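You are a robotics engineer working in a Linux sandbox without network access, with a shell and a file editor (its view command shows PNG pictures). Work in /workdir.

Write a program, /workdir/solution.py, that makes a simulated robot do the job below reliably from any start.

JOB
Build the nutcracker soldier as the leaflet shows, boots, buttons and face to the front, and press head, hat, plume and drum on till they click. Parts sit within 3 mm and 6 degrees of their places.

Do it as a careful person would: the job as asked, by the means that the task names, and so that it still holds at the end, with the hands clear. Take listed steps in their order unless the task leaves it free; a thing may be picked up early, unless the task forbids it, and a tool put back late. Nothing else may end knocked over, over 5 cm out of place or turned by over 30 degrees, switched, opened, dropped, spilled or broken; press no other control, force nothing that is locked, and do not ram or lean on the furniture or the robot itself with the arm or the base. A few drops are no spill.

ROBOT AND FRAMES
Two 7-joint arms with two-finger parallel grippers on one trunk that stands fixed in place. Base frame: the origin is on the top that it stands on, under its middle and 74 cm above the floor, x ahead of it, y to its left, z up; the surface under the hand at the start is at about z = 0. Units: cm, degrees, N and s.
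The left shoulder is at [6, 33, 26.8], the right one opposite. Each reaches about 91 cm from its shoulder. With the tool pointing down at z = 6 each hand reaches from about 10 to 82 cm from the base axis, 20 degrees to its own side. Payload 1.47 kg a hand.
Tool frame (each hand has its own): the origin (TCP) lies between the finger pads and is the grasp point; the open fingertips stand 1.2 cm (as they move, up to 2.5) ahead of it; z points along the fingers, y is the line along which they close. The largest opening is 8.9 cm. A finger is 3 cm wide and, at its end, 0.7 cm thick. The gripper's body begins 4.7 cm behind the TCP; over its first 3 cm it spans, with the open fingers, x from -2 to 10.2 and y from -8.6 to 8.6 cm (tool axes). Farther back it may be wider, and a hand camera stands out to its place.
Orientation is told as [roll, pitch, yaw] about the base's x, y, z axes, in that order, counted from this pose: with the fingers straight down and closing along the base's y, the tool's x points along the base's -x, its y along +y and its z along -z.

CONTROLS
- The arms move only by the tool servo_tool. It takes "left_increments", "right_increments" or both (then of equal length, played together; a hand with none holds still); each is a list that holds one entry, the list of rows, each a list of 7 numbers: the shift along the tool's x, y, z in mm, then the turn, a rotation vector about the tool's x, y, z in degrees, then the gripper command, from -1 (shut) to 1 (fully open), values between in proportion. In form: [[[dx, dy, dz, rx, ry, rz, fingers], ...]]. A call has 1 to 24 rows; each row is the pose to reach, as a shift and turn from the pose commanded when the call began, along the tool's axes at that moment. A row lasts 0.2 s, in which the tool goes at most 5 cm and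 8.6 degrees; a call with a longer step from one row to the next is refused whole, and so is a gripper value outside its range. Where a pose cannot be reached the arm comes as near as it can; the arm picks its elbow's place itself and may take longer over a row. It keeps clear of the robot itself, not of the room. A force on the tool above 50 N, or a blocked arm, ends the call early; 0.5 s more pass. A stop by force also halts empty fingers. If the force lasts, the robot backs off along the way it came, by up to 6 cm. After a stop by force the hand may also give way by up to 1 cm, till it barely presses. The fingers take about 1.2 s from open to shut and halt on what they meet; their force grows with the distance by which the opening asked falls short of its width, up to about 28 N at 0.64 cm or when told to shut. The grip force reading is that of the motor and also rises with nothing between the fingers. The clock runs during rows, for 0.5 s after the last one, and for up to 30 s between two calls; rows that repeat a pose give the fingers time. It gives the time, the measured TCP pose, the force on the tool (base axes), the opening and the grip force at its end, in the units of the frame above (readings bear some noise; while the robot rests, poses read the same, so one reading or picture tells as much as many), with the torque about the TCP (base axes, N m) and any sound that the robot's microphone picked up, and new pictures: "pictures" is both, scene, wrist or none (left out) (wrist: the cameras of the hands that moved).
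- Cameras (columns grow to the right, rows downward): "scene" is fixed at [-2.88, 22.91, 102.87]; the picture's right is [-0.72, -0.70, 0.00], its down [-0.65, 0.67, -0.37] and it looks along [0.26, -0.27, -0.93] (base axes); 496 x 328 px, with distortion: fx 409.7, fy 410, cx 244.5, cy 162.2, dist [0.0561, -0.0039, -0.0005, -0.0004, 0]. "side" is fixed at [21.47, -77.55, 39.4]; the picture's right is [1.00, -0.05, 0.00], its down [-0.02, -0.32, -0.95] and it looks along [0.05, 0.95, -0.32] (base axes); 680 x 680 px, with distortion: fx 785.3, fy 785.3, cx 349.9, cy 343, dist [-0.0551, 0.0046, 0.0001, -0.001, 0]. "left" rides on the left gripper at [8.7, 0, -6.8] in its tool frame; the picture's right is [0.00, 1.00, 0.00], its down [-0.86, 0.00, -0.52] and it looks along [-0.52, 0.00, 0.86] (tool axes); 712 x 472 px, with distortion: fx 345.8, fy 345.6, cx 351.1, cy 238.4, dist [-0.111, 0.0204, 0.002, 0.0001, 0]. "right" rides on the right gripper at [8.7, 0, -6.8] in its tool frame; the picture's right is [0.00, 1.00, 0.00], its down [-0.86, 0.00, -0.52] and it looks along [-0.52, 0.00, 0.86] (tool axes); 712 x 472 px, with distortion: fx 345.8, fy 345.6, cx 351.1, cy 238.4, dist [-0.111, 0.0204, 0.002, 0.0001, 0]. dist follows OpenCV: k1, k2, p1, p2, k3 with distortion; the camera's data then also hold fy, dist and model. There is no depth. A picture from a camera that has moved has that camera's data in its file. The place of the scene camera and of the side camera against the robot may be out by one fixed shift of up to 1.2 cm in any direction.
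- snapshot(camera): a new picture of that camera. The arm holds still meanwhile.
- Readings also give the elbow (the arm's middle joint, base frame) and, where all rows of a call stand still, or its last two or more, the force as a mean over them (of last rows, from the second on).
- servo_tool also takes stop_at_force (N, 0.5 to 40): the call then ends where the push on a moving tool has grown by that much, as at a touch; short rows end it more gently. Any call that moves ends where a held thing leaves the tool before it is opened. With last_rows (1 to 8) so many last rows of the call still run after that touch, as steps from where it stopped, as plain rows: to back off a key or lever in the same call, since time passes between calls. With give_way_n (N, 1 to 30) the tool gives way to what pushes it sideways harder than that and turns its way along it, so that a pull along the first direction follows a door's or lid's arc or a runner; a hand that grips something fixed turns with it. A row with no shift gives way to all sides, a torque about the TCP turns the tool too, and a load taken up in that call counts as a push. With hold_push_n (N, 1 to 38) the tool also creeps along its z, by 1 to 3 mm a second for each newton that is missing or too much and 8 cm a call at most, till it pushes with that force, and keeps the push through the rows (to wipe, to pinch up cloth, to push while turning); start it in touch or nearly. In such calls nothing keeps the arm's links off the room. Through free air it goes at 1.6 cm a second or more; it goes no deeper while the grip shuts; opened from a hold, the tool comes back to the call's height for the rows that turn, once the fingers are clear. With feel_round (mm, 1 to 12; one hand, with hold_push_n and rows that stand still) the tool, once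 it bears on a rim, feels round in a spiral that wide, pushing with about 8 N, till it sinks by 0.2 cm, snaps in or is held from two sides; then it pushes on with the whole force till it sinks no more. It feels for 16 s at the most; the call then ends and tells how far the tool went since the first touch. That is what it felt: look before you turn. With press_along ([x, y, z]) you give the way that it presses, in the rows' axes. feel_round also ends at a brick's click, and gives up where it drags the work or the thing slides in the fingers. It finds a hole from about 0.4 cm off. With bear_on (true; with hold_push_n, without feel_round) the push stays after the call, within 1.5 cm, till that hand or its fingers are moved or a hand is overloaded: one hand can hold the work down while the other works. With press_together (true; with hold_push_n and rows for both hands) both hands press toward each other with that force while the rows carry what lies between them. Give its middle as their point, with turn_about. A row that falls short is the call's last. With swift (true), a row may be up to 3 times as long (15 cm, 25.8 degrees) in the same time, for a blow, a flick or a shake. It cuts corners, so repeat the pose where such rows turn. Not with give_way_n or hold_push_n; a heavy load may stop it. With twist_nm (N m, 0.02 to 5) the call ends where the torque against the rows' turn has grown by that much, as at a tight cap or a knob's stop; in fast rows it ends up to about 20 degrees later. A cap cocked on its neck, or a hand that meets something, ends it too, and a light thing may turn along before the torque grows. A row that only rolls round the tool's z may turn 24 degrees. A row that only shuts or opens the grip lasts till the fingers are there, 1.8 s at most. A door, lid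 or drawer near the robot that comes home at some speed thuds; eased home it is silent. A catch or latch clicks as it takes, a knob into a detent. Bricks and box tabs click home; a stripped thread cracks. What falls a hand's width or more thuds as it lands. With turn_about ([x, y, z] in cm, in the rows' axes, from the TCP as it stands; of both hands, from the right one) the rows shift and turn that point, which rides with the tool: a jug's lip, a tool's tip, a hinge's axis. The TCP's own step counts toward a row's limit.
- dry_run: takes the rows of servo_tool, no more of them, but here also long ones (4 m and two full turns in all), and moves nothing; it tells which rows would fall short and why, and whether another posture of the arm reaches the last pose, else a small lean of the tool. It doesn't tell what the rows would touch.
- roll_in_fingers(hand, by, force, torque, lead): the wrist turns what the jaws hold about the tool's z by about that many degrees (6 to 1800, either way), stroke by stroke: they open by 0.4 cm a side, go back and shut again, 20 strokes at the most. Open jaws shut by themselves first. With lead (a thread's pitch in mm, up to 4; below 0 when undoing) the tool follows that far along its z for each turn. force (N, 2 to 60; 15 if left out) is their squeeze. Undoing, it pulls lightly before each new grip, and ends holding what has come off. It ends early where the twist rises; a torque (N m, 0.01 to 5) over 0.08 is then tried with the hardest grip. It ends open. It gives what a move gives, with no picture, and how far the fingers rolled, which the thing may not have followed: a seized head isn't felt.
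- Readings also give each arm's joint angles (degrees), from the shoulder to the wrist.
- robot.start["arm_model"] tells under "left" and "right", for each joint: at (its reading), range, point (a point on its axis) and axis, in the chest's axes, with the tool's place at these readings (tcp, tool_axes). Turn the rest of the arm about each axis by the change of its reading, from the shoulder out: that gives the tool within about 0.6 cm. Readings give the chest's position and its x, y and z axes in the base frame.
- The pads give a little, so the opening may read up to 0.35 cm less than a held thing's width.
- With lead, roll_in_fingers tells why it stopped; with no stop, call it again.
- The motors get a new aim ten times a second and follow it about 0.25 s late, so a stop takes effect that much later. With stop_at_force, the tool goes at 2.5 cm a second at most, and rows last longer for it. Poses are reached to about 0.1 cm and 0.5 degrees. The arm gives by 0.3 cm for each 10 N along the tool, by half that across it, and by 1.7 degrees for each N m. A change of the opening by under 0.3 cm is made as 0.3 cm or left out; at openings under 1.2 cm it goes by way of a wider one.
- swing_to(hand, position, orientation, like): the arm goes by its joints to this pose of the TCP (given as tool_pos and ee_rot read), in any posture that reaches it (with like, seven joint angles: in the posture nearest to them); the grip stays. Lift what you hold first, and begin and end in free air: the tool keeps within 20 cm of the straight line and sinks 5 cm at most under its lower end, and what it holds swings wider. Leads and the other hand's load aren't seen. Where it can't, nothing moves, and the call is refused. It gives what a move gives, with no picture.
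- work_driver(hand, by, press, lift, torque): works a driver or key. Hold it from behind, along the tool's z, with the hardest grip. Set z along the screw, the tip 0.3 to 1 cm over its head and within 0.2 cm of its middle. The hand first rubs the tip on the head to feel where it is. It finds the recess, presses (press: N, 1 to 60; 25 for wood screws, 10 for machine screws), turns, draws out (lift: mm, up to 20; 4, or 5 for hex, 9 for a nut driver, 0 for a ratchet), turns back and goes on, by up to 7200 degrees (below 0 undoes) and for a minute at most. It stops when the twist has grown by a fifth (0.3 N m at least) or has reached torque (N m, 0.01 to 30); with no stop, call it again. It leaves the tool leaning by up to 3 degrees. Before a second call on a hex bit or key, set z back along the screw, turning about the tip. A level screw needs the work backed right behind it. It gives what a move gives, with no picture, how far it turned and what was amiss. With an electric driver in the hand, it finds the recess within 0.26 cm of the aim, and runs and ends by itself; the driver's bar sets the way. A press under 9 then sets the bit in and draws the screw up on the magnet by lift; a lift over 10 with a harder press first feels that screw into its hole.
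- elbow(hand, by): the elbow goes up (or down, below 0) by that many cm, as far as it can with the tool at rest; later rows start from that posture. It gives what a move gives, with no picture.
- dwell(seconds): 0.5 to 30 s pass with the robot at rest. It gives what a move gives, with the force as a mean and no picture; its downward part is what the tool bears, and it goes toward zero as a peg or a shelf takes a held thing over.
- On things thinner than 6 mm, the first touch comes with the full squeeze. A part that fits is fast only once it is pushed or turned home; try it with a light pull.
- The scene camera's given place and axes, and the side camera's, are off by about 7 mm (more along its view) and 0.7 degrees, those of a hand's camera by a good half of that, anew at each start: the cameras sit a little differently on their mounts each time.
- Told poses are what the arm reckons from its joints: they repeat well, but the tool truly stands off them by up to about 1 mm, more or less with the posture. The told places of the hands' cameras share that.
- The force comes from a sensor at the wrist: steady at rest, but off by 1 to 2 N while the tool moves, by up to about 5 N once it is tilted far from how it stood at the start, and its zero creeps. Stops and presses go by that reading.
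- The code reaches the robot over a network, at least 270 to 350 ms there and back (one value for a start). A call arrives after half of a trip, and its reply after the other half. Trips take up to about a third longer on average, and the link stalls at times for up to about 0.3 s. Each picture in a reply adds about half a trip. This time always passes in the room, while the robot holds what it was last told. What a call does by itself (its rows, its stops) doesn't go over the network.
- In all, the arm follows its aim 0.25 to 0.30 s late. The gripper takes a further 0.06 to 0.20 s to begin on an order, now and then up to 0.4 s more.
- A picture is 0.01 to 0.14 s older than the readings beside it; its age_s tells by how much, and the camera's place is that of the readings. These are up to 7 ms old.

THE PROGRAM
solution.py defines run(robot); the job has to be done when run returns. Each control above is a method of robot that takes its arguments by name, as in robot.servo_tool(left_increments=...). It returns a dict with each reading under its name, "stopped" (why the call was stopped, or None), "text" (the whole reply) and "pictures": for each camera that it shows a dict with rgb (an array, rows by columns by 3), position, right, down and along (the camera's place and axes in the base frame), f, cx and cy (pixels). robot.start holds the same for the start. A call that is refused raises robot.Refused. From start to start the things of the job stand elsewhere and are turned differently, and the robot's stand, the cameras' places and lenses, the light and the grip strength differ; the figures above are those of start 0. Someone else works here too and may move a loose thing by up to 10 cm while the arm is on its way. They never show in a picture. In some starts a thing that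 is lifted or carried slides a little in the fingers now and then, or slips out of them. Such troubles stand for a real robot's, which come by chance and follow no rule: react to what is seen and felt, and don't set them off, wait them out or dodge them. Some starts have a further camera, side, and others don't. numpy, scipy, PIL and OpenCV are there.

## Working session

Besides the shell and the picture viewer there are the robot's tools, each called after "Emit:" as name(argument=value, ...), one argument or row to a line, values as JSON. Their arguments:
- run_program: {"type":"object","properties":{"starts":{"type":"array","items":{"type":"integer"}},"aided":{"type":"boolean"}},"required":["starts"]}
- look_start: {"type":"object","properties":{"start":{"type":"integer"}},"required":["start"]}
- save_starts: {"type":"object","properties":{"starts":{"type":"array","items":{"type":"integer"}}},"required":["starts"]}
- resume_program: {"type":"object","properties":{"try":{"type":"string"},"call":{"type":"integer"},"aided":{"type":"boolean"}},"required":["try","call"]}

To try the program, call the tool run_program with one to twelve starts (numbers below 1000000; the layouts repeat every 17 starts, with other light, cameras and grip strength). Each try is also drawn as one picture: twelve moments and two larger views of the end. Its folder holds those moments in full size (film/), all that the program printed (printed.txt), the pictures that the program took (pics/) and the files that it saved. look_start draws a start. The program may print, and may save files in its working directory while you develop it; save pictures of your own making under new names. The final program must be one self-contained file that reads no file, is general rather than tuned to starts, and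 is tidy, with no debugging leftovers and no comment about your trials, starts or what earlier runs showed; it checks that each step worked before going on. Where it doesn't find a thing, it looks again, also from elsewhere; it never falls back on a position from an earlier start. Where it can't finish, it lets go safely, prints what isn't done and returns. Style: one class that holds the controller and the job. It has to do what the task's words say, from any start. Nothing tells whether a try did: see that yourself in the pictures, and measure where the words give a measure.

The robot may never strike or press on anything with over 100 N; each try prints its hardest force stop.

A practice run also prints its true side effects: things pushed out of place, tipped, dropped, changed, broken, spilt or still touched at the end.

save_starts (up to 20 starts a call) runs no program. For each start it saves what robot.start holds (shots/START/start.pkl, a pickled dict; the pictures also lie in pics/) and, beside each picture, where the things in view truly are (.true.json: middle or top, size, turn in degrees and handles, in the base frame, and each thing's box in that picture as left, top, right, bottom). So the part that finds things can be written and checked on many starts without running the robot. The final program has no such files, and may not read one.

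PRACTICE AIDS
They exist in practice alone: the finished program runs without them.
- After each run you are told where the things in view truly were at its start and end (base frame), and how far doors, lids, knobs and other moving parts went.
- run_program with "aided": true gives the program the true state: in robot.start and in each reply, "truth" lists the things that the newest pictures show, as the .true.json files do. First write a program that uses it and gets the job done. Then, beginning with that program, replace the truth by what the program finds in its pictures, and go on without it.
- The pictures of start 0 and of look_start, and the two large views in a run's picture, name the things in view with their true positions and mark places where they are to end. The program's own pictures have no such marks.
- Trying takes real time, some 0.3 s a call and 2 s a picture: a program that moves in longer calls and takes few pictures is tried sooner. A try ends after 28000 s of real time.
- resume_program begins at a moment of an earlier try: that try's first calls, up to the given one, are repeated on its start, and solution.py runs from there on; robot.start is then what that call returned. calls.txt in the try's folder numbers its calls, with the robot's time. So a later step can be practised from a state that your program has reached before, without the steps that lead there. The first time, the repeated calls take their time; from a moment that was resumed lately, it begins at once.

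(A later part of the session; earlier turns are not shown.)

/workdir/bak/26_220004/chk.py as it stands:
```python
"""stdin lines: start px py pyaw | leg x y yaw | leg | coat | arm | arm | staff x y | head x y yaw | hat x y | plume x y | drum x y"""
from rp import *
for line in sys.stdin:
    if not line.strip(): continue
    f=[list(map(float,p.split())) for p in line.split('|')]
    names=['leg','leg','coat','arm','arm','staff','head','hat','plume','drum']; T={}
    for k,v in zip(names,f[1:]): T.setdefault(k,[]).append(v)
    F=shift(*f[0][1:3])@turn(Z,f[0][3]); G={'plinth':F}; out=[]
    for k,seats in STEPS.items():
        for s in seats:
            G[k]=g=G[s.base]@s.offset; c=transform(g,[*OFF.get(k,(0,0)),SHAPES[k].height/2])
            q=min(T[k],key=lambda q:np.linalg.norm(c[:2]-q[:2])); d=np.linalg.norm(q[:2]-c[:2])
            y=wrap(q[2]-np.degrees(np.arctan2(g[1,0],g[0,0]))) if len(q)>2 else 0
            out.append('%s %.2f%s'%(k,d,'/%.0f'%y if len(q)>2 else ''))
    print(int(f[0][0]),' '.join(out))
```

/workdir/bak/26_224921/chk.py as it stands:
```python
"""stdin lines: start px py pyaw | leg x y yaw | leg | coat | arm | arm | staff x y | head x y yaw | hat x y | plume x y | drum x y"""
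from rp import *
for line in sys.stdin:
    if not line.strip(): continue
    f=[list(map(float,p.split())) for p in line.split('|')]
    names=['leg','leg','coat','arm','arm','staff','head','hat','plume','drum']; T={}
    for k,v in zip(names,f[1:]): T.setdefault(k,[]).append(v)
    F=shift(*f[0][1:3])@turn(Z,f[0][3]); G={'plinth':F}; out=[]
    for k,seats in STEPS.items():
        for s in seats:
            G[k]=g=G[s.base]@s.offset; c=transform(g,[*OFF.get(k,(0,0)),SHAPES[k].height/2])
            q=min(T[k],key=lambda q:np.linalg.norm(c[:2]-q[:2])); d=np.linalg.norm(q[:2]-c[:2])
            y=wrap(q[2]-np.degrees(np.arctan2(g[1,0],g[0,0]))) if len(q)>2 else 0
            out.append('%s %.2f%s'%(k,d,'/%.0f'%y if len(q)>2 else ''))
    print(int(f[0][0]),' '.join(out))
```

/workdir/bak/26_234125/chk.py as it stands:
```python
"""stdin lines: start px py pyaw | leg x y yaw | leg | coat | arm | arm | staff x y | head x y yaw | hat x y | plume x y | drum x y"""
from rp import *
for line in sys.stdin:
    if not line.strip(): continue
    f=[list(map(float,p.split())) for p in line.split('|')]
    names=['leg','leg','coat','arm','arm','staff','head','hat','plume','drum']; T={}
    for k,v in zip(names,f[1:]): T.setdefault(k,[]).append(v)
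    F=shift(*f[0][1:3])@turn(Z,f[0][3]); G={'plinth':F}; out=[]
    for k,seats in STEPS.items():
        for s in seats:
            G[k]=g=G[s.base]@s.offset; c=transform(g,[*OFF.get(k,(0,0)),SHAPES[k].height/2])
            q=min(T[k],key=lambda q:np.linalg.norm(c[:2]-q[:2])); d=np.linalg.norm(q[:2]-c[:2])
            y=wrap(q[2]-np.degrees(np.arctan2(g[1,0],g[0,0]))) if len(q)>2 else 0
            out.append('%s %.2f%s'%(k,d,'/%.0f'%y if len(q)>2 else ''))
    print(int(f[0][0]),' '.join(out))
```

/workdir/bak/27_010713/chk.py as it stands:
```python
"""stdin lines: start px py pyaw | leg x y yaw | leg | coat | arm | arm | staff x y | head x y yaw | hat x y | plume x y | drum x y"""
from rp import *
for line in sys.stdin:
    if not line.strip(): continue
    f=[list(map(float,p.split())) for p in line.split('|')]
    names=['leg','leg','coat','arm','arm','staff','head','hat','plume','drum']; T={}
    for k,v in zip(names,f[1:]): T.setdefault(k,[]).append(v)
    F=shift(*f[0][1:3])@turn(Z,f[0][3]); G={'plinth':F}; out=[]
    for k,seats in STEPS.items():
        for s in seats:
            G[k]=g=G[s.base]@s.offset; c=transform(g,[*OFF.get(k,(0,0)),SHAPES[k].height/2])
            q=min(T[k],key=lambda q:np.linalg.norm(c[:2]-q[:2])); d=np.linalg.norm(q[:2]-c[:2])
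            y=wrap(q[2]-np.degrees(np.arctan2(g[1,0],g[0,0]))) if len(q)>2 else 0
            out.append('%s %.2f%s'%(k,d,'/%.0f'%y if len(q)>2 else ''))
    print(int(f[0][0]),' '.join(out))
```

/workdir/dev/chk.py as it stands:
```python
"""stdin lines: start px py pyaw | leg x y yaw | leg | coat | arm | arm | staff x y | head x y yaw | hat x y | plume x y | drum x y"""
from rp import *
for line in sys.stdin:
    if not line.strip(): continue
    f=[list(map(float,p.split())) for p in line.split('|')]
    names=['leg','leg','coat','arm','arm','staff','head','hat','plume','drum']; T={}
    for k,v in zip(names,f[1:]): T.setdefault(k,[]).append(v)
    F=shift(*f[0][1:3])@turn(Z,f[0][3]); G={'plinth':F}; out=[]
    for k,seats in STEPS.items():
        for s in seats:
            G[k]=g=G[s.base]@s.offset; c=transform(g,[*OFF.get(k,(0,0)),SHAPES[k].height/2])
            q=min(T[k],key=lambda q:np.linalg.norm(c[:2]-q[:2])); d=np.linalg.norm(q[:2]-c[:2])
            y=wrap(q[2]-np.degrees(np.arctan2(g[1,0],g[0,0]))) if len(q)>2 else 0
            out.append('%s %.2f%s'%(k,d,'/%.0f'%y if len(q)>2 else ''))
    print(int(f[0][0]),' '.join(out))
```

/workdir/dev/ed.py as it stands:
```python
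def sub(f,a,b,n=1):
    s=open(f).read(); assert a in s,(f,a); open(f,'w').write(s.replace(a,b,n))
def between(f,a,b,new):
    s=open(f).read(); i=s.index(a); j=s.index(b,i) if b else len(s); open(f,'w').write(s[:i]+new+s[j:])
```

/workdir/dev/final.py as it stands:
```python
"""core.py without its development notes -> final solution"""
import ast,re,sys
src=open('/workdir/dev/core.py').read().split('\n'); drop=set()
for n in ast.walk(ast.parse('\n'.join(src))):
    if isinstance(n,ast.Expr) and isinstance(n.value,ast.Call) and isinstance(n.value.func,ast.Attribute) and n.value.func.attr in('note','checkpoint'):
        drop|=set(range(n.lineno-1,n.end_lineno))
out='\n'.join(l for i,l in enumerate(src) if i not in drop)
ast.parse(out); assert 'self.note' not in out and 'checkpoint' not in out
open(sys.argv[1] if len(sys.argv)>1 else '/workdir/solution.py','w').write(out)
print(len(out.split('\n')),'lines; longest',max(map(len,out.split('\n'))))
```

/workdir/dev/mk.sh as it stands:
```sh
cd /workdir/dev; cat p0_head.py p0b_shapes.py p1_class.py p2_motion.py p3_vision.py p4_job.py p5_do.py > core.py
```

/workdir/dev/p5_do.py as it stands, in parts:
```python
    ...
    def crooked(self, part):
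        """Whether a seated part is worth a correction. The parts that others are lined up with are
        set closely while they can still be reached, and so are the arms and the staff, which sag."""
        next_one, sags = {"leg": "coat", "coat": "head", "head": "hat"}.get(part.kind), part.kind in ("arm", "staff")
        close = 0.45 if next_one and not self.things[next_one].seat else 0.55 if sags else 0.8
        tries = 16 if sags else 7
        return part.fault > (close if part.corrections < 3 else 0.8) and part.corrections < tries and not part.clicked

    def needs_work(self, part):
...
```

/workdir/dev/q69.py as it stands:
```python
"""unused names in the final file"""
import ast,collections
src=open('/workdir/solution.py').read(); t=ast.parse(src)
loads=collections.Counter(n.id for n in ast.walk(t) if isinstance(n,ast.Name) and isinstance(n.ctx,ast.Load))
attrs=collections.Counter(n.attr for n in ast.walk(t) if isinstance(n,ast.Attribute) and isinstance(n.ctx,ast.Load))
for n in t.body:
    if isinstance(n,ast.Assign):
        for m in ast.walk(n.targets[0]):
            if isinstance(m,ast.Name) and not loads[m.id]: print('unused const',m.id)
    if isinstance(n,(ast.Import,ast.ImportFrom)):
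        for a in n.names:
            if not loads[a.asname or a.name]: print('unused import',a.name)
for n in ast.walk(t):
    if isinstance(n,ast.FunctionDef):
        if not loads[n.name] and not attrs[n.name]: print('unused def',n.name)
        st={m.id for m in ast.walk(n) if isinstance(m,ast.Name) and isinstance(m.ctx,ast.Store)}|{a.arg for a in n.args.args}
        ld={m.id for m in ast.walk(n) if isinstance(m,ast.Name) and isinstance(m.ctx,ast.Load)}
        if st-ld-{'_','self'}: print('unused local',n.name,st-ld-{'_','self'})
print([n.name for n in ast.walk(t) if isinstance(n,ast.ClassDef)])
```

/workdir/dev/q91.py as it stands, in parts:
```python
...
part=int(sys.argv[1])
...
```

```bash
cd /workdir/dev; PYTHONPATH=. python - <<'EOF'
from ed import *
sub('p5_do.py','''        tries = 16 if sags else 7
        return part.fault > (close if part.corrections < 3 else 0.8) and part.corrections < tries and not part.clicked
''','''        limit = close if part.corrections < (12 if part.kind == "staff" else 3) else 0.8
        return part.fault > limit and part.corrections < (16 if sags else 7) and not part.clicked
''')
EOF
sh mk.sh; python final.py; python q69.py; diff final_046.py ../solution.py; cp ../solution.py final_047.py
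```

```text
2476 lines; longest 120
unused local exposed {'row'}
unused def run
unused def __init__
['Builder']
2364,2365c2364,2365
<         tries = 16 if sags else 7
<         return part.fault > (close if part.corrections < 3 else 0.8) and part.corrections < tries and not part.clicked
---
>         limit = close if part.corrections < (12 if part.kind == "staff" else 3) else 0.8
>         return part.fault > limit and part.corrections < (16 if sags else 7) and not part.clicked
```

Emit:
run_program(
  starts=[178,179,180,181,182,183,184,185,186,187,188,189],
  aided=false,
)

```text
start 178: the program ran to its end; ended at 1116 s after 360 calls; force stops 0; side effects: none; picture: runs/047_start178/film.png
truly, at the start (base frame, cm): nutcracker plinth middle [34.9, 0.6, 1.6], turned -21.0 degrees; booted leg middle [16.6, 32.3, 1.0], turned -41.0 degrees; booted leg middle [23.5, 11.1, 1.4], turned 141.0 degrees; soldier coat middle [9.9, -16.9, 3.9], turned 149.0 degrees; soldier arm middle [44.2, 12.5, 3.7], turned -151.0 degrees; soldier arm middle [14.4, 2.8, 3.7], turned 0.0 degrees; gilt staff middle [38.7, 19.1, 8.3], turned -90.0 degrees; soldier head middle [26.8, -24.4, 1.9], turned -138.0 degrees; soldier hat middle [32.8, -12.6, 1.9], turned -58.0 degrees; hat plume middle [38.5, 25.0, 3.2], turned -90.0 degrees; toy drum middle [44.0, -22.0, 1.4], turned -97.0 degrees; drying rack middle [31.5, 22.0, 1.2], turned -90.0 degrees; art brush middle [39.0, 48.2, 12.6], turned -72.0 degrees; art brush middle [40.0, 48.8, 12.6], turned -40.0 degrees; nutcracker leaflet middle [60.7, -1.0, 13.3], turned -90.0 degrees; art brush middle [40.5, 50.5, 12.6], turned 8.0 degrees
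truly, at the end (base frame, cm): nutcracker plinth middle [35.1, 0.6, 1.6], turned -20.0 degrees; booted leg middle [34.0, 1.3, 5.3], turned -21.0 degrees; booted leg middle [36.4, 0.4, 5.3], turned -20.0 degrees; soldier coat middle [35.4, 1.3, 12.7], turned -19.0 degrees; soldier arm middle [32.9, 2.2, 11.6], turned 161.0 degrees; soldier arm middle [38.0, 0.5, 11.6], turned -19.0 degrees; gilt staff middle [29.4, 1.4, 8.2], turned 153.0 degrees; soldier head middle [35.3, 1.1, 17.8], turned -19.0 degrees; soldier hat middle [35.4, 1.3, 20.9], turned 16.0 degrees; hat plume middle [35.4, 1.3, 23.6], turned 27.0 degrees; toy drum middle [38.2, -3.5, 3.2], turned -27.0 degrees
The leg slid in the fingers.
The head slid in the fingers.
The head has not clicked yet.
The staff is not true yet.
The staff is not true yet.
The staff is not true yet.
The arm is not true yet.
The arm is not true yet.
The arm is not true yet.
The soldier is built.

start 179: the program ran to its end; ended at 916 s after 294 calls; force stops 0; side effects: none; picture: runs/047_start179/film.png
truly, at the start (base frame, cm): nutcracker plinth middle [37.0, 6.9, 1.6], turned 22.0 degrees; booted leg middle [45.8, 37.7, 1.1], turned 26.0 degrees; booted leg middle [43.7, 35.9, 4.8], turned -116.0 degrees; soldier coat middle [16.5, 0.2, 3.9], turned -53.0 degrees; soldier arm middle [20.3, 21.2, 3.7], turned 20.0 degrees; soldier arm middle [33.3, 18.8, 3.7], turned -90.0 degrees; gilt staff middle [36.0, 28.8, 8.3], turned -87.0 degrees; soldier head middle [19.0, -15.4, 1.9], turned -175.0 degrees; soldier hat middle [42.7, -8.6, 1.9], turned -5.0 degrees; hat plume middle [35.5, 34.7, 3.2], turned -87.0 degrees; toy drum middle [43.9, -14.9, 1.4], turned -93.0 degrees; nutcracker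 leaflet middle [60.1, 8.9, 13.3], turned -91.0 degrees; drying rack middle [28.6, 31.3, 1.2], turned -87.0 degrees; art brush middle [39.0, 58.2, 12.6], turned -72.0 degrees; art brush middle [40.0, 58.8, 12.6], turned -40.0 degrees; art brush middle [40.5, 60.5, 12.6], turned 8.0 degrees
truly, at the end (base frame, cm): nutcracker plinth middle [36.9, 6.8, 1.6], turned 22.0 degrees; booted leg middle [35.6, 6.6, 5.3], turned 21.0 degrees; booted leg middle [38.0, 7.5, 5.3], turned 23.0 degrees; soldier coat middle [36.6, 7.6, 12.7], turned 22.0 degrees; soldier arm middle [34.2, 6.6, 11.6], turned -160.0 degrees; soldier arm middle [39.2, 8.6, 11.6], turned 23.0 degrees; gilt staff middle [32.2, 3.6, 8.2], turned 174.0 degrees; soldier head middle [36.7, 7.3, 17.8], turned 22.0 degrees; soldier hat middle [36.6, 7.6, 20.9], turned -43.0 degrees; hat plume middle [36.6, 7.6, 23.6], turned -154.0 degrees; toy drum middle [42.0, 5.8, 3.2], turned -26.0 degrees
The head has not clicked yet.
The staff is not true yet.
The arm is not true yet.
The soldier is built.

start 180: the program ran to its end; ended at 1652 s after 571 calls; force stops 0; side effects: none; picture: runs/047_start180/film.png
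truly, at the start (base frame, cm): nutcracker plinth middle [27.0, 8.0, 1.6], turned -110.0 degrees; booted leg middle [36.8, 47.7, 1.1], turned 154.0 degrees; booted leg middle [25.6, 24.3, 4.8], turned -32.0 degrees; soldier coat middle [14.5, 1.6, 3.9], turned -159.0 degrees; soldier arm middle [5.6, 22.0, 3.7], turned -87.0 degrees; soldier arm middle [7.8, 15.2, 3.7], turned -139.0 degrees; gilt staff middle [31.5, 29.5, 8.3], turned -86.0 degrees; soldier head middle [7.6, -17.7, 1.9], turned -180.0 degrees; soldier hat middle [30.9, -8.4, 1.9], turned -109.0 degrees; hat plume middle [30.9, 35.3, 3.2], turned -86.0 degrees; toy drum middle [31.3, -19.8, 1.4], turned -73.0 degrees; art brush middle [30.0, 58.8, 12.6], turned -40.0 degrees; art brush middle [29.0, 58.2, 12.6], turned -72.0 degrees; art brush middle [30.5, 60.5, 12.6], turned 8.0 degrees; art brush middle [29.8, 61.5, 12.5], turned 5.0 degrees; nutcracker leaflet middle [50.0, 10.2, 13.3], turned -92.0 degrees
truly, at the end (base frame, cm): nutcracker plinth middle [27.2, 8.2, 1.6], turned -110.0 degrees; booted leg middle [27.0, 6.9, 5.3], turned -111.0 degrees; booted leg middle [27.9, 9.3, 5.3], turned -112.0 degrees; soldier coat middle [27.9, 7.9, 12.7], turned -110.0 degrees; soldier arm middle [28.9, 10.4, 11.6], turned 70.0 degrees; soldier arm middle [26.9, 5.4, 11.6], turned -109.0 degrees; gilt staff middle [28.0, 13.9, 8.2], turned -167.0 degrees; soldier head middle [27.7, 8.0, 17.8], turned -109.0 degrees; soldier hat middle [27.9, 7.9, 20.9], turned -128.0 degrees; hat plume middle [27.9, 7.9, 23.6], turned -155.0 degrees; toy drum middle [23.0, 5.1, 3.2], turned 100.0 degrees
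The head has not clicked yet.
The arm is not true yet.
The staff is not true yet.
The staff is not true yet.
The staff is not true yet.
The staff is not true yet.
The staff is not true yet.
The staff is not true yet.
The staff is not true yet.
The staff is not true yet.
The staff is not true yet.
The staff is not true yet.
The arm is not true yet.
The soldier is built.

start 181: the program ran to its end; ended at 1318 s after 426 calls; force stops 0; side effects: none; picture: runs/047_start181/film.png
truly, at the start (base frame, cm): nutcracker plinth middle [37.8, 7.6, 1.6], turned 8.0 degrees; booted leg middle [20.6, 44.2, 1.0], turned -176.0 degrees; booted leg middle [19.1, 21.4, 1.1], turned -167.0 degrees; soldier coat middle [41.3, 21.6, 3.9], turned 24.0 degrees; soldier arm middle [25.1, 50.5, 3.7], turned -143.0 degrees; soldier arm middle [14.3, 24.8, 3.7], turned -147.0 degrees; gilt staff middle [39.9, 30.2, 8.3], turned -90.0 degrees; soldier head middle [24.1, -18.0, 1.9], turned 114.0 degrees; soldier hat middle [26.0, -5.2, 1.9], turned 45.0 degrees; hat plume middle [39.7, 36.1, 3.2], turned -90.0 degrees; toy drum middle [34.3, -16.7, 1.4], turned -162.0 degrees; art brush middle [39.0, 58.2, 12.6], turned -72.0 degrees; art brush middle [40.0, 58.8, 12.6], turned -40.0 degrees; art brush middle [40.5, 60.5, 12.6], turned 8.0 degrees; art brush middle [39.8, 61.5, 12.5], turned 5.0 degrees; drying rack middle [32.7, 33.0, 1.2], turned -90.0 degrees
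truly, at the end (base frame, cm): nutcracker plinth middle [37.9, 7.6, 1.6], turned 9.0 degrees; booted leg middle [36.6, 7.7, 5.3], turned 10.0 degrees; booted leg middle [39.1, 8.1, 5.3], turned 8.0 degrees; soldier coat middle [37.8, 8.4, 12.7], turned 9.0 degrees; soldier arm middle [40.5, 8.9, 11.6], turned 10.0 degrees; soldier arm middle [35.1, 7.9, 11.6], turned -172.0 degrees; gilt staff middle [32.6, 5.6, 8.2], turned 143.0 degrees; soldier head middle [37.8, 8.1, 17.8], turned 11.0 degrees; soldier hat middle [37.8, 8.4, 20.9], turned 11.0 degrees; hat plume middle [37.8, 8.4, 23.6], turned -108.0 degrees; toy drum middle [42.6, 5.5, 3.2], turned -108.0 degrees
The head has not clicked yet.
The arm is not true yet.
The staff is not true yet.
The soldier is built.

start 182: the program ran to its end; ended at 1125 s after 353 calls; force stops 0; side effects: none; picture: runs/047_start182/film.png
truly, at the start (base frame, cm): nutcracker plinth middle [38.0, -0.9, 1.6], turned 2.0 degrees; booted leg middle [30.1, 18.5, 2.8], turned 41.0 degrees; booted leg middle [52.9, 33.1, 4.8], turned 140.0 degrees; soldier coat middle [21.5, -7.9, 3.9], turned -105.0 degrees; soldier arm middle [21.3, 34.7, 3.7], turned -50.0 degrees; soldier arm middle [46.2, 11.4, 3.7], turned 32.0 degrees; gilt staff middle [43.7, 24.1, 8.3], turned -90.0 degrees; soldier head middle [17.4, -16.4, 2.6], turned -105.0 degrees; soldier hat middle [45.2, -12.6, 1.9], turned -88.0 degrees; hat plume middle [43.5, 30.0, 3.2], turned -90.0 degrees; toy drum middle [26.6, -20.9, 1.4], turned -83.0 degrees; art brush middle [44.0, 53.2, 12.6], turned -72.0 degrees; art brush middle [45.0, 53.8, 12.6], turned -40.0 degrees; nutcracker leaflet middle [63.1, 8.0, 13.3], turned -93.0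 degrees; art brush middle [45.5, 55.5, 12.6], turned 8.0 degrees; art brush middle [44.8, 56.5, 12.5], turned 5.0 degrees
truly, at the end (base frame, cm): nutcracker plinth middle [38.1, -0.8, 1.6], turned 2.0 degrees; booted leg middle [39.4, -0.5, 5.3], turned 2.0 degrees; booted leg middle [36.9, -0.6, 5.3], turned 1.0 degrees; soldier coat middle [38.1, -0.1, 12.7], turned 1.0 degrees; soldier arm middle [35.4, -0.2, 11.6], turned -179.0 degrees; soldier arm middle [40.8, 0.1, 11.6], turned 1.0 degrees; gilt staff middle [32.6, -2.2, 8.2], turned 164.0 degrees; soldier head middle [38.1, -0.3, 17.8], turned 2.0 degrees; soldier hat middle [38.1, -0.1, 20.9], turned 50.0 degrees; hat plume middle [38.1, -0.1, 23.6], turned 31.0 degrees; toy drum middle [42.5, -3.5, 3.2], turned -172.0 degrees
The leg slipped out of the fingers.
The leg slipped out of the fingers.
The leg is not true yet.
The head has not clicked yet.
The hat slid in the fingers.
The arm is not true yet.
The staff is not true yet.
The soldier is built.

start 183: the program ran to its end; ended at 883 s after 288 calls; force stops 0; side effects: none; picture: runs/047_start183/film.png
truly, at the start (base frame, cm): nutcracker plinth middle [18.6, 8.8, 1.6], turned 1.0 degrees; booted leg middle [32.1, 42.8, 3.3], turned 31.0 degrees; booted leg middle [37.4, 25.4, 4.8], turned 71.0 degrees; soldier coat middle [42.5, -21.6, 3.9], turned -164.0 degrees; soldier arm middle [43.4, 38.2, 3.7], turned -71.0 degrees; soldier arm middle [22.7, 20.8, 3.7], turned -75.0 degrees; gilt staff middle [33.7, 34.1, 8.3], turned -90.0 degrees; soldier head middle [22.4, -17.0, 1.9], turned 100.0 degrees; soldier hat middle [18.3, -4.4, 1.9], turned -90.0 degrees; hat plume middle [33.5, 39.9, 3.2],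 turned -91.0 degrees; toy drum middle [18.0, -11.5, 1.4], turned -57.0 degrees; art brush middle [34.0, 63.2, 12.6], turned -72.0 degrees; art brush middle [35.0, 63.8, 12.6], turned -40.0 degrees; art brush middle [35.5, 65.5, 12.6], turned 8.0 degrees; art brush middle [34.8, 66.5, 12.5], turned 5.0 degrees; nutcracker leaflet middle [51.6, 6.3, 13.3], turned -92.0 degrees
truly, at the end (base frame, cm): nutcracker plinth middle [18.6, 8.9, 1.6], turned 1.0 degrees; booted leg middle [19.9, 9.1, 5.3], turned 2.0 degrees; booted leg middle [17.4, 9.1, 5.3], turned 1.0 degrees; soldier coat middle [18.7, 9.7, 12.7], turned 1.0 degrees; soldier arm middle [21.3, 9.7, 11.6], turned -1.0 degrees; soldier arm middle [16.0, 9.8, 11.6], turned 179.0 degrees; gilt staff middle [13.1, 7.5, 8.2], turned 179.0 degrees; soldier head middle [18.7, 9.4, 17.8], turned 1.0 degrees; soldier hat middle [18.6, 9.7, 20.9], turned -74.0 degrees; hat plume middle [18.6, 9.7, 23.6], turned 180.0 degrees; toy drum middle [23.0, 6.1, 3.2], turned -70.0 degrees
The head has not clicked yet.
The arm is not true yet.
The staff is not true yet.
The arm is not true yet.
The soldier is built.

start 184: the program ran to its end; ended at 1158 s after 377 calls; force stops 0; side effects: none; picture: runs/047_start184/film.png
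truly, at the start (base frame, cm): nutcracker plinth middle [35.3, 14.5, 1.6], turned 93.0 degrees; booted leg middle [53.7, 33.4, 1.1], turned -3.0 degrees; booted leg middle [24.4, 32.6, 4.8], turned 16.0 degrees; soldier coat middle [31.1, -22.8, 3.9], turned -101.0 degrees; soldier arm middle [19.9, 12.3, 3.7], turned -112.0 degrees; soldier arm middle [48.0, 22.3, 3.7], turned 29.0 degrees; gilt staff middle [35.7, 35.7, 8.3], turned -100.0 degrees; soldier head middle [30.7, -11.3, 1.9], turned -165.0 degrees; soldier hat middle [48.0, 4.4, 1.9], turned -155.0 degrees; hat plume middle [36.6, 41.6, 3.2], turned -100.0 degrees; toy drum middle [46.9, -13.6, 1.4], turned -107.0 degrees; nutcracker leaflet middle [65.4, 10.7, 13.3], turned -90.0 degrees; drying rack middle [29.2, 39.8, 1.2], turned -100.0 degrees; art brush middle [44.0, 63.2, 12.6], turned -72.0 degrees; art brush middle [45.0, 63.8, 12.6], turned -40.0 degrees; art brush middle [45.5, 65.5, 12.6], turned 8.0 degrees
truly, at the end (base frame, cm): nutcracker plinth middle [35.3, 14.5, 1.6], turned 94.0 degrees; booted leg middle [35.2, 13.2, 5.3], turned 94.0 degrees; booted leg middle [35.0, 15.7, 5.3], turned 92.0 degrees; soldier coat middle [34.6, 14.4, 12.7], turned 93.0 degrees; soldier arm middle [34.8, 11.7, 11.6], turned -87.0 degrees; soldier arm middle [34.3, 17.1, 11.6], turned 93.0 degrees; gilt staff middle [36.9, 8.9, 8.2], turned -145.0 degrees; soldier head middle [34.8, 14.5, 17.8], turned 94.0 degrees; soldier hat middle [34.6, 14.4, 20.9], turned 59.0 degrees; hat plume middle [34.6, 14.4, 23.6], turned 95.0 degrees; toy drum middle [37.9, 19.0, 3.2], turned 77.0 degrees
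The leg slid in the fingers.
The head has not clicked yet.
The arm is not true yet.
The arm is not true yet.
The staff is not true yet.
The staff is not true yet.
The soldier is built.

start 185: the program ran to its end; ended at 1394 s after 440 calls; force stops 0; side effects: none; picture: runs/047_start185/film.png
truly, at the start (base frame, cm): nutcracker plinth middle [44.2, 13.6, 1.6], turned 70.0 degrees; booted leg middle [15.2, 44.2, 1.1], turned -100.0 degrees; booted leg middle [34.3, 49.0, 4.8], turned 25.0 degrees; soldier coat middle [12.2, -0.4, 3.9], turned 75.0 degrees; soldier arm middle [28.7, 16.2, 3.7], turned 5.0 degrees; soldier arm middle [50.6, 25.9, 3.7], turned 162.0 degrees; gilt staff middle [48.8, 35.8, 8.3], turned -98.0 degrees; soldier head middle [31.1, -12.7, 1.9], turned -13.0 degrees; soldier hat middle [48.2, -4.2, 1.9], turned 110.0 degrees; hat plume middle [49.5, 41.7, 3.2], turned -98.0 degrees; toy drum middle [39.1, -10.7, 1.4], turned -60.0 degrees; art brush middle [44.0, 63.2, 12.6], turned -72.0 degrees; art brush middle [45.0, 63.8, 12.6], turned -40.0 degrees; art brush middle [45.5, 65.5, 12.6], turned 8.0 degrees; art brush middle [44.8, 66.5, 12.5], turned 5.0 degrees; drying rack middle [42.2, 39.7, 1.2], turned -98.0 degrees
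truly, at the end (base frame, cm): nutcracker plinth middle [44.1, 13.2, 1.6], turned 70.0 degrees; booted leg middle [43.5, 12.2, 5.3], turned 70.0 degrees; booted leg middle [44.3, 14.5, 5.3], turned 70.0 degrees; soldier coat middle [43.4, 13.5, 12.7], turned 70.0 degrees; soldier arm middle [42.4, 11.1, 11.6], turned -110.0 degrees; soldier arm middle [44.4, 16.0, 11.6], turned 70.0 degrees; gilt staff middle [43.3, 7.6, 8.2], turned 146.0 degrees; soldier head middle [43.6, 13.5, 17.8], turned 70.0 degrees; soldier hat middle [43.4, 13.5, 20.9], turned 167.0 degrees; hat plume middle [43.4, 13.5, 23.6], turned -154.0 degrees; toy drum middle [48.2, 16.3, 3.2], turned 20.0 degrees
The leg did not go in.
The leg did not go in.
The leg slid in the fingers.
The leg slipped out of the fingers.
The head has not clicked yet.
The hat slid in the fingers.
The plume slid in the fingers.
The plume slid in the fingers.
The arm is not true yet.
The staff is not true yet.
The arm is not true yet.
The soldier is built.

start 186: the program ran to its end; ended at 1454 s after 484 calls; force stops 0; side effects: none; picture: runs/047_start186/film.png
truly, at the start (base frame, cm): nutcracker plinth middle [20.3, -2.7, 1.6], turned 157.0 degrees; booted leg middle [19.6, 13.9, 1.0], turned -1.0 degrees; booted leg middle [35.7, 35.7, 1.0], turned 161.0 degrees; soldier coat middle [11.7, 12.1, 3.9], turned -93.0 degrees; soldier arm middle [5.0, 14.3, 3.7], turned -119.0 degrees; soldier arm middle [48.1, 31.7, 3.7], turned 125.0 degrees; gilt staff middle [34.1, 21.1, 8.3], turned -98.0 degrees; soldier head middle [24.5, -14.8, 2.6], turned -125.0 degrees; soldier hat middle [35.3, -10.9, 1.9], turned -75.0 degrees; hat plume middle [34.8, 27.0, 3.2], turned -98.0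 degrees; toy drum middle [19.5, -22.2, 1.4], turned -113.0 degrees; nutcracker leaflet middle [52.2, 5.2, 13.3], turned -84.0 degrees; art brush middle [34.0, 53.2, 12.6], turned -72.0 degrees; art brush middle [35.0, 53.8, 12.6], turned -40.0 degrees; drying rack middle [27.4, 24.9, 1.2], turned -98.0 degrees; art brush middle [35.5, 55.5, 12.6], turned 8.0 degrees
truly, at the end (base frame, cm): nutcracker plinth middle [20.3, -2.8, 1.6], turned 158.0 degrees; booted leg middle [19.1, -2.6, 5.3], turned 157.0 degrees; booted leg middle [21.4, -3.5, 5.3], turned 157.0 degrees; soldier coat middle [20.0, -3.6, 12.7], turned 159.0 degrees; soldier arm middle [17.6, -2.7, 11.6], turned 159.0 degrees; soldier arm middle [22.5, -4.5, 11.6], turned -20.0 degrees; gilt staff middle [26.0, -3.8, 8.2], turned 114.0 degrees; soldier head middle [20.1, -3.3, 17.8], turned 160.0 degrees; soldier hat middle [20.0, -3.6, 20.9], turned 130.0 degrees; hat plume middle [20.0, -3.6, 23.6], turned 70.0 degrees; toy drum middle [17.4, 1.4, 3.2], turned -76.0 degrees
The leg slipped out of the fingers.
The leg slid in the fingers.
The leg slid in the fingers.
The leg slipped out of the fingers.
The leg slid in the fingers.
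The leg slid in the fingers.
The leg is not true yet.
The head has not clicked yet.
The staff is not true yet.
The staff is not true yet.
The arm is not true yet.
The arm is not true yet.
The soldier is built.

start 187: the program ran to its end; ended at 1300 s after 414 calls; force stops 0; side effects: none; picture: runs/047_start187/film.png
truly, at the start (base frame, cm): nutcracker plinth middle [27.9, 0.7, 1.6], turned -99.0 degrees; booted leg middle [27.8, 38.4, 1.1], turned 180.0 degrees; booted leg middle [21.4, 11.7, 4.8], turned -87.0 degrees; soldier coat middle [13.2, -0.2, 3.9], turned -19.0 degrees; soldier arm middle [4.2, 7.6, 3.7], turned 60.0 degrees; soldier arm middle [20.4, 35.2, 0.7], turned -81.0 degrees; gilt staff middle [28.7, 19.1, 8.3], turned -90.0 degrees; soldier head middle [18.4, -24.3, 2.6], turned -114.0 degrees; soldier hat middle [13.3, -13.8, 1.9], turned -120.0 degrees; hat plume middle [28.5, 25.0, 3.2], turned -90.0 degrees; toy drum middle [35.1, -27.6, 1.4], turned -72.0 degrees; nutcracker leaflet middle [50.3, 3.5, 13.3], turned -91.0 degrees; drying rack middle [21.5, 22.0, 1.2], turned -90.0 degrees; art brush middle [29.0, 48.2, 12.6], turned -72.0 degrees; art brush middle [30.0, 48.8, 12.6], turned -40.0 degrees; art brush middle [30.5, 50.5, 12.6], turned 8.0 degrees
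truly, at the end (base frame, cm): nutcracker plinth middle [27.9, 0.8, 1.6], turned -98.0 degrees; booted leg middle [28.0, -0.5, 5.3], turned -99.0 degrees; booted leg middle [28.4, 2.0, 5.3], turned -99.0 degrees; soldier coat middle [28.7, 0.7, 12.7], turned -97.0 degrees; soldier arm middle [29.2, 3.3, 11.6], turned 81.0 degrees; soldier arm middle [28.3, -2.0, 11.6], turned -98.0 degrees; gilt staff middle [27.5, 6.5, 8.2], turned 37.0 degrees; soldier head middle [28.4, 0.7, 17.8], turned -98.0 degrees; soldier hat middle [28.7, 0.7, 20.9], turned 8.0 degrees; hat plume middle [28.7, 0.7, 23.6], turned -98.0 degrees; toy drum middle [24.5, -3.1, 3.2], turned -4.0 degrees
The head has not clicked yet.
The arm is not true yet.
The staff is not true yet.
The staff is not true yet.
The arm is not true yet.
The soldier is built.

start 188: the program ran to its end; ended at 1754 s after 468 calls; force stops 0; side effects: nc coat on the floor; picture: runs/047_start188/film.png
truly, at the start (base frame, cm): nutcracker plinth middle [38.7, -1.9, 1.6], turned -80.0 degrees; booted leg middle [46.2, 21.0, 1.1], turned 170.0 degrees; booted leg middle [18.6, 22.6, 4.8], turned -32.0 degrees; soldier coat middle [13.8, 5.1, 3.9], turned -91.0 degrees; soldier arm middle [21.7, 6.0, 3.7], turned 104.0 degrees; soldier arm middle [29.1, 38.7, 3.7], turned 48.0 degrees; gilt staff middle [42.2, 25.1, 8.3], turned -88.0 degrees; soldier head middle [25.3, -11.0, 1.9], turned -147.0 degrees; soldier hat middle [40.5, -14.4, 1.9], turned -161.0 degrees; hat plume middle [41.8, 30.9, 3.2], turned -88.0 degrees; toy drum middle [29.6, -22.5, 1.4], turned -117.0 degrees; drying rack middle [34.9, 27.7, 1.2], turned -88.0 degrees; nutcracker leaflet middle [57.6, 7.2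, 13.3], turned -89.0 degrees; art brush middle [39.0, 53.2, 12.6], turned -72.0 degrees; art brush middle [40.0, 53.8, 12.6], turned -40.0 degrees; art brush middle [40.5, 55.5, 12.6], turned 8.0 degrees
truly, at the end (base frame, cm): nutcracker plinth middle [38.7, -1.9, 1.6], turned -80.0 degrees; booted leg middle [39.2, -3.1, 5.3], turned -80.0 degrees; booted leg middle [38.8, -0.6, 5.3], turned -80.0 degrees; soldier coat middle [-67.7, 2.0, -71.4], turned -152.0 degrees; soldier arm middle [21.7, 6.0, 3.7], turned 104.0 degrees; soldier arm middle [29.1, 38.7, 3.7], turned 48.0 degrees; gilt staff middle [42.2, 25.0, 8.3], turned -88.0 degrees; soldier head middle [25.3, -11.0, 1.9], turned -147.0 degrees; soldier hat middle [40.5, -14.4, 1.9], turned -161.0 degrees; hat plume middle [41.8, 30.9, 3.2], turned -88.0 degrees; toy drum middle [29.6, -22.5, 1.4], turned -117.0 degrees
The coat slipped out of the fingers.
The coat slipped out of the fingers.
Not done: staff, plume, coat, hat, drum, head, one arm, other arm

start 189: the program ran to its end; ended at 1163 s after 397 calls; force stops 0; side effects: none; picture: runs/047_start189/film.png
truly, at the start (base frame, cm): nutcracker plinth middle [29.4, 5.1, 1.6], turned -149.0 degrees; booted leg middle [26.0, 45.7, 1.1], turned -149.0 degrees; booted leg middle [41.8, 41.3, 4.8], turned 42.0 degrees; soldier coat middle [23.9, -10.2, 3.9], turned -62.0 degrees; soldier arm middle [31.9, 18.0, 3.7], turned 148.0 degrees; soldier arm middle [37.7, 17.7, 3.7], turned 126.0 degrees; gilt staff middle [36.4, 28.6, 8.3], turned -82.0 degrees; soldier head middle [19.0, -18.7, 1.9], turned 132.0 degrees; soldier hat middle [34.8, -7.4, 1.9], turned -107.0 degrees; hat plume middle [35.4,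 34.4, 3.2], turned -82.0 degrees; toy drum middle [39.5, -19.7, 1.4], turned -129.0 degrees; nutcracker leaflet middle [59.4, -0.8, 13.3], turned -87.0 degrees; art brush middle [39.0, 58.2, 12.6], turned -72.0 degrees; art brush middle [40.0, 58.8, 12.6], turned -40.0 degrees; drying rack middle [28.9, 30.5, 1.2], turned -82.0 degrees; art brush middle [40.5, 60.5, 12.6], turned 8.0 degrees
truly, at the end (base frame, cm): nutcracker plinth middle [29.9, 4.2, 1.6], turned -149.0 degrees; booted leg middle [31.1, 4.6, 5.3], turned -149.0 degrees; booted leg middle [28.9, 3.3, 5.3], turned -151.0 degrees; soldier coat middle [30.3, 3.5, 12.7], turned -148.0 degrees; soldier arm middle [28.1, 2.0, 11.6], turned -148.0 degrees; soldier arm middle [32.5, 5.0, 11.6], turned 33.0 degrees; gilt staff middle [34.1, 8.1, 8.2], turned -179.0 degrees; soldier head middle [30.1, 3.7, 17.8], turned -147.0 degrees; soldier hat middle [30.3, 3.5, 20.9], turned -86.0 degrees; hat plume middle [30.3, 3.5, 23.6], turned -90.0 degrees; toy drum middle [24.7, 4.4, 3.2], turned -24.0 degrees
The leg is not true yet.
The head slid in the fingers.
The head is not true yet.
The head is not true yet.
The head has not clicked yet.
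The hat slid in the fingers.
The arm is not true yet.
The arm is not true yet.
The staff is not true yet.
The soldier is built.
```

```bash
cd /workdir/dev; python chk.py <<'EOF'
178 35.1 0.6 -20|34.0 1.3 -21|36.4 0.4 -20|35.4 1.3 -19|32.9 2.2 161|38.0 0.5 -19|29.4 1.4|35.3 1.1 -19|35.4 1.3|35.4 1.3|38.2 -3.5
179 36.9 6.8 22|35.6 6.6 21|38.0 7.5 23|36.6 7.6 22|34.2 6.6 -160|39.2 8.6 23|32.2 3.6|36.7 7.3 22|36.6 7.6|36.6 7.6|42.0 5.8
180 27.2 8.2 -110|27.0 6.9 -111|27.9 9.3 -112|27.9 7.9 -110|28.9 10.4 70|26.9 5.4 -109|28.0 13.9|27.7 8.0 -109|27.9 7.9|27.9 7.9|23.0 5.1
181 37.9 7.6 9|36.6 7.7 10|39.1 8.1 8|37.8 8.4 9|40.5 8.9 10|35.1 7.9 -172|32.6 5.6|37.8 8.1 11|37.8 8.4|37.8 8.4|42.6 5.5
182 38.1 -0.8 2|39.4 -0.5 2|36.9 -0.6 1|38.1 -0.1 1|35.4 -0.2 -179|40.8 0.1 1|32.6 -2.2|38.1 -0.3 2|38.1 -0.1|38.1 -0.1|42.5 -3.5
183 18.6 8.9 1|19.9 9.1 2|17.4 9.1 1|18.7 9.7 1|21.3 9.7 -1|16.0 9.8 179|13.1 7.5|18.7 9.4 1|18.6 9.7|18.6 9.7|23.0 6.1
184 35.3 14.5 94|35.2 13.2 94|35.0 15.7 92|34.6 14.4 93|34.8 11.7 -87|34.3 17.1 93|36.9 8.9|34.8 14.5 94|34.6 14.4|34.6 14.4|37.9 19.0
185 44.1 13.2 70|43.5 12.2 70|44.3 14.5 70|43.4 13.5 70|42.4 11.1 -110|44.4 16.0 70|43.3 7.6|43.6 13.5 70|43.4 13.5|43.4 13.5|48.2 16.3
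186 20.3 -2.8 158|19.1 -2.6 157|21.4 -3.5 157|20.0 -3.6 159|17.6 -2.7 159|22.5 -4.5 -20|26.0 -3.8|20.1 -3.3 160|20.0 -3.6|20.0 -3.6|17.4 1.4
187 27.9 0.8 -98|28.0 -0.5 -99|28.4 2.0 -99|28.7 0.7 -97|29.2 3.3 81|28.3 -2.0 -98|27.5 6.5|28.4 0.7 -98|28.7 0.7|28.7 0.7|24.5 -3.1
189 29.9 4.2 -149|31.1 4.6 -149|28.9 3.3 -151|30.3 3.5 -148|28.1 2.0 -148|32.5 5.0 33|34.1 8.1|30.1 3.7 -147|30.3 3.5|30.3 3.5|24.7 4.4
EOF
cmp ../solution.py final_047.py && cmp ../solution.py ../runs/047_start189/solution.py && echo "solution.py is the version that ran"
for s in $(seq 178 189); do f=../runs/047_start$s/printed.txt; echo "$s out:$(grep -c 'slipped out' $f) slid:$(grep -c 'slid in' $f) notin:$(grep -c 'did not go in' $f)"; done
grep -n "open(\|pickle\|truth\|note(\|checkpoint" ../solution.py; python -m py_compile ../solution.py && echo compiles
```

```text
178 leg 0.06/0 leg 0.03/-1 coat 0.06/1 arm 0.15/1 arm 0.06/1 head 0.03/1 hat 0.06 plume 0.06 staff 0.03 drum 0.02
179 leg 0.07/1 leg 0.03/-1 coat 0.06/0 arm 0.17/1 arm 0.07/-2 head 0.02/0 hat 0.06 plume 0.06 staff 0.04 drum 0.07
180 leg 0.06/-1 leg 0.03/-2 coat 0.06/0 arm 0.16/1 arm 0.05/0 head 0.03/1 hat 0.06 plume 0.06 staff 0.03 drum 0.10
181 leg 0.01/-1 leg 0.02/1 coat 0.03/0 arm 0.15/1 arm 0.10/-1 head 0.05/2 hat 0.03 plume 0.03 staff 0.08 drum 0.02
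182 leg 0.08/0 leg 0.08/-1 coat 0.10/-1 arm 0.09/-1 arm 0.11/-1 head 0.06/0 hat 0.10 plume 0.10 staff 0.05 drum 0.05
183 leg 0.13/1 leg 0.10/0 coat 0.11/0 arm 0.09/-2 arm 0.16/-2 head 0.13/0 hat 0.01 plume 0.01 staff 0.13 drum 0.09
184 leg 0.09/-2 leg 0.12/0 coat 0.11/-1 arm 0.03/-1 arm 0.16/-1 head 0.07/0 hat 0.11 plume 0.11 staff 0.10 drum 0.11
185 leg 0.06/0 leg 0.13/0 coat 0.06/0 arm 0.16/0 arm 0.12/0 head 0.11/0 hat 0.06 plume 0.06 staff 0.07 drum 0.02
186 leg 0.07/-1 leg 0.07/-1 coat 0.06/1 arm 0.15/1 arm 0.06/2 head 0.02/2 hat 0.06 plume 0.06 staff 0.06 drum 0.04
187 leg 0.03/-1 leg 0.03/-1 coat 0.01/1 arm 0.08/0 arm 0.14/-1 head 0.06/0 hat 0.01 plume 0.01 staff 0.02 drum 0.04
189 leg 0.08/-2 leg 0.03/0 coat 0.02/1 arm 0.16/1 arm 0.15/2 head 0.09/2 hat 0.02 plume 0.02 staff 0.02 drum 0.07
solution.py is the version that ran
178 out:0 slid:2 notin:0
179 out:0 slid:0 notin:0
180 out:0 slid:0 notin:0
181 out:0 slid:0 notin:0
182 out:2 slid:1 notin:0
183 out:0 slid:0 notin:0
184 out:0 slid:1 notin:0
185 out:1 slid:4 notin:2
186 out:2 slid:4 notin:0
187 out:0 slid:0 notin:0
188 out:2 slid:0 notin:0
189 out:0 slid:2 notin:0
compiles
```

View /workdir/runs/047_start188/film.png

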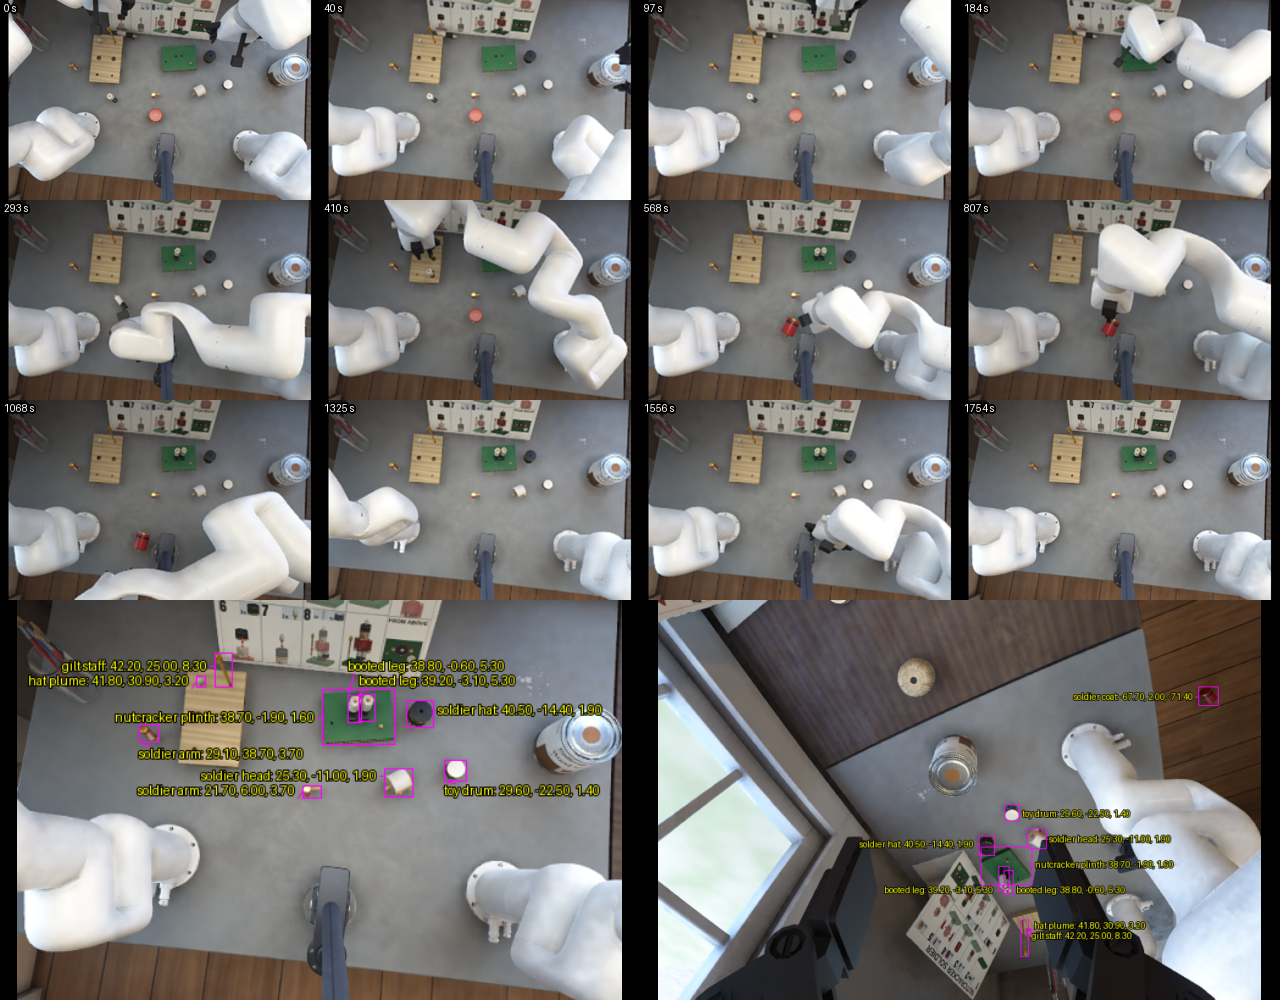

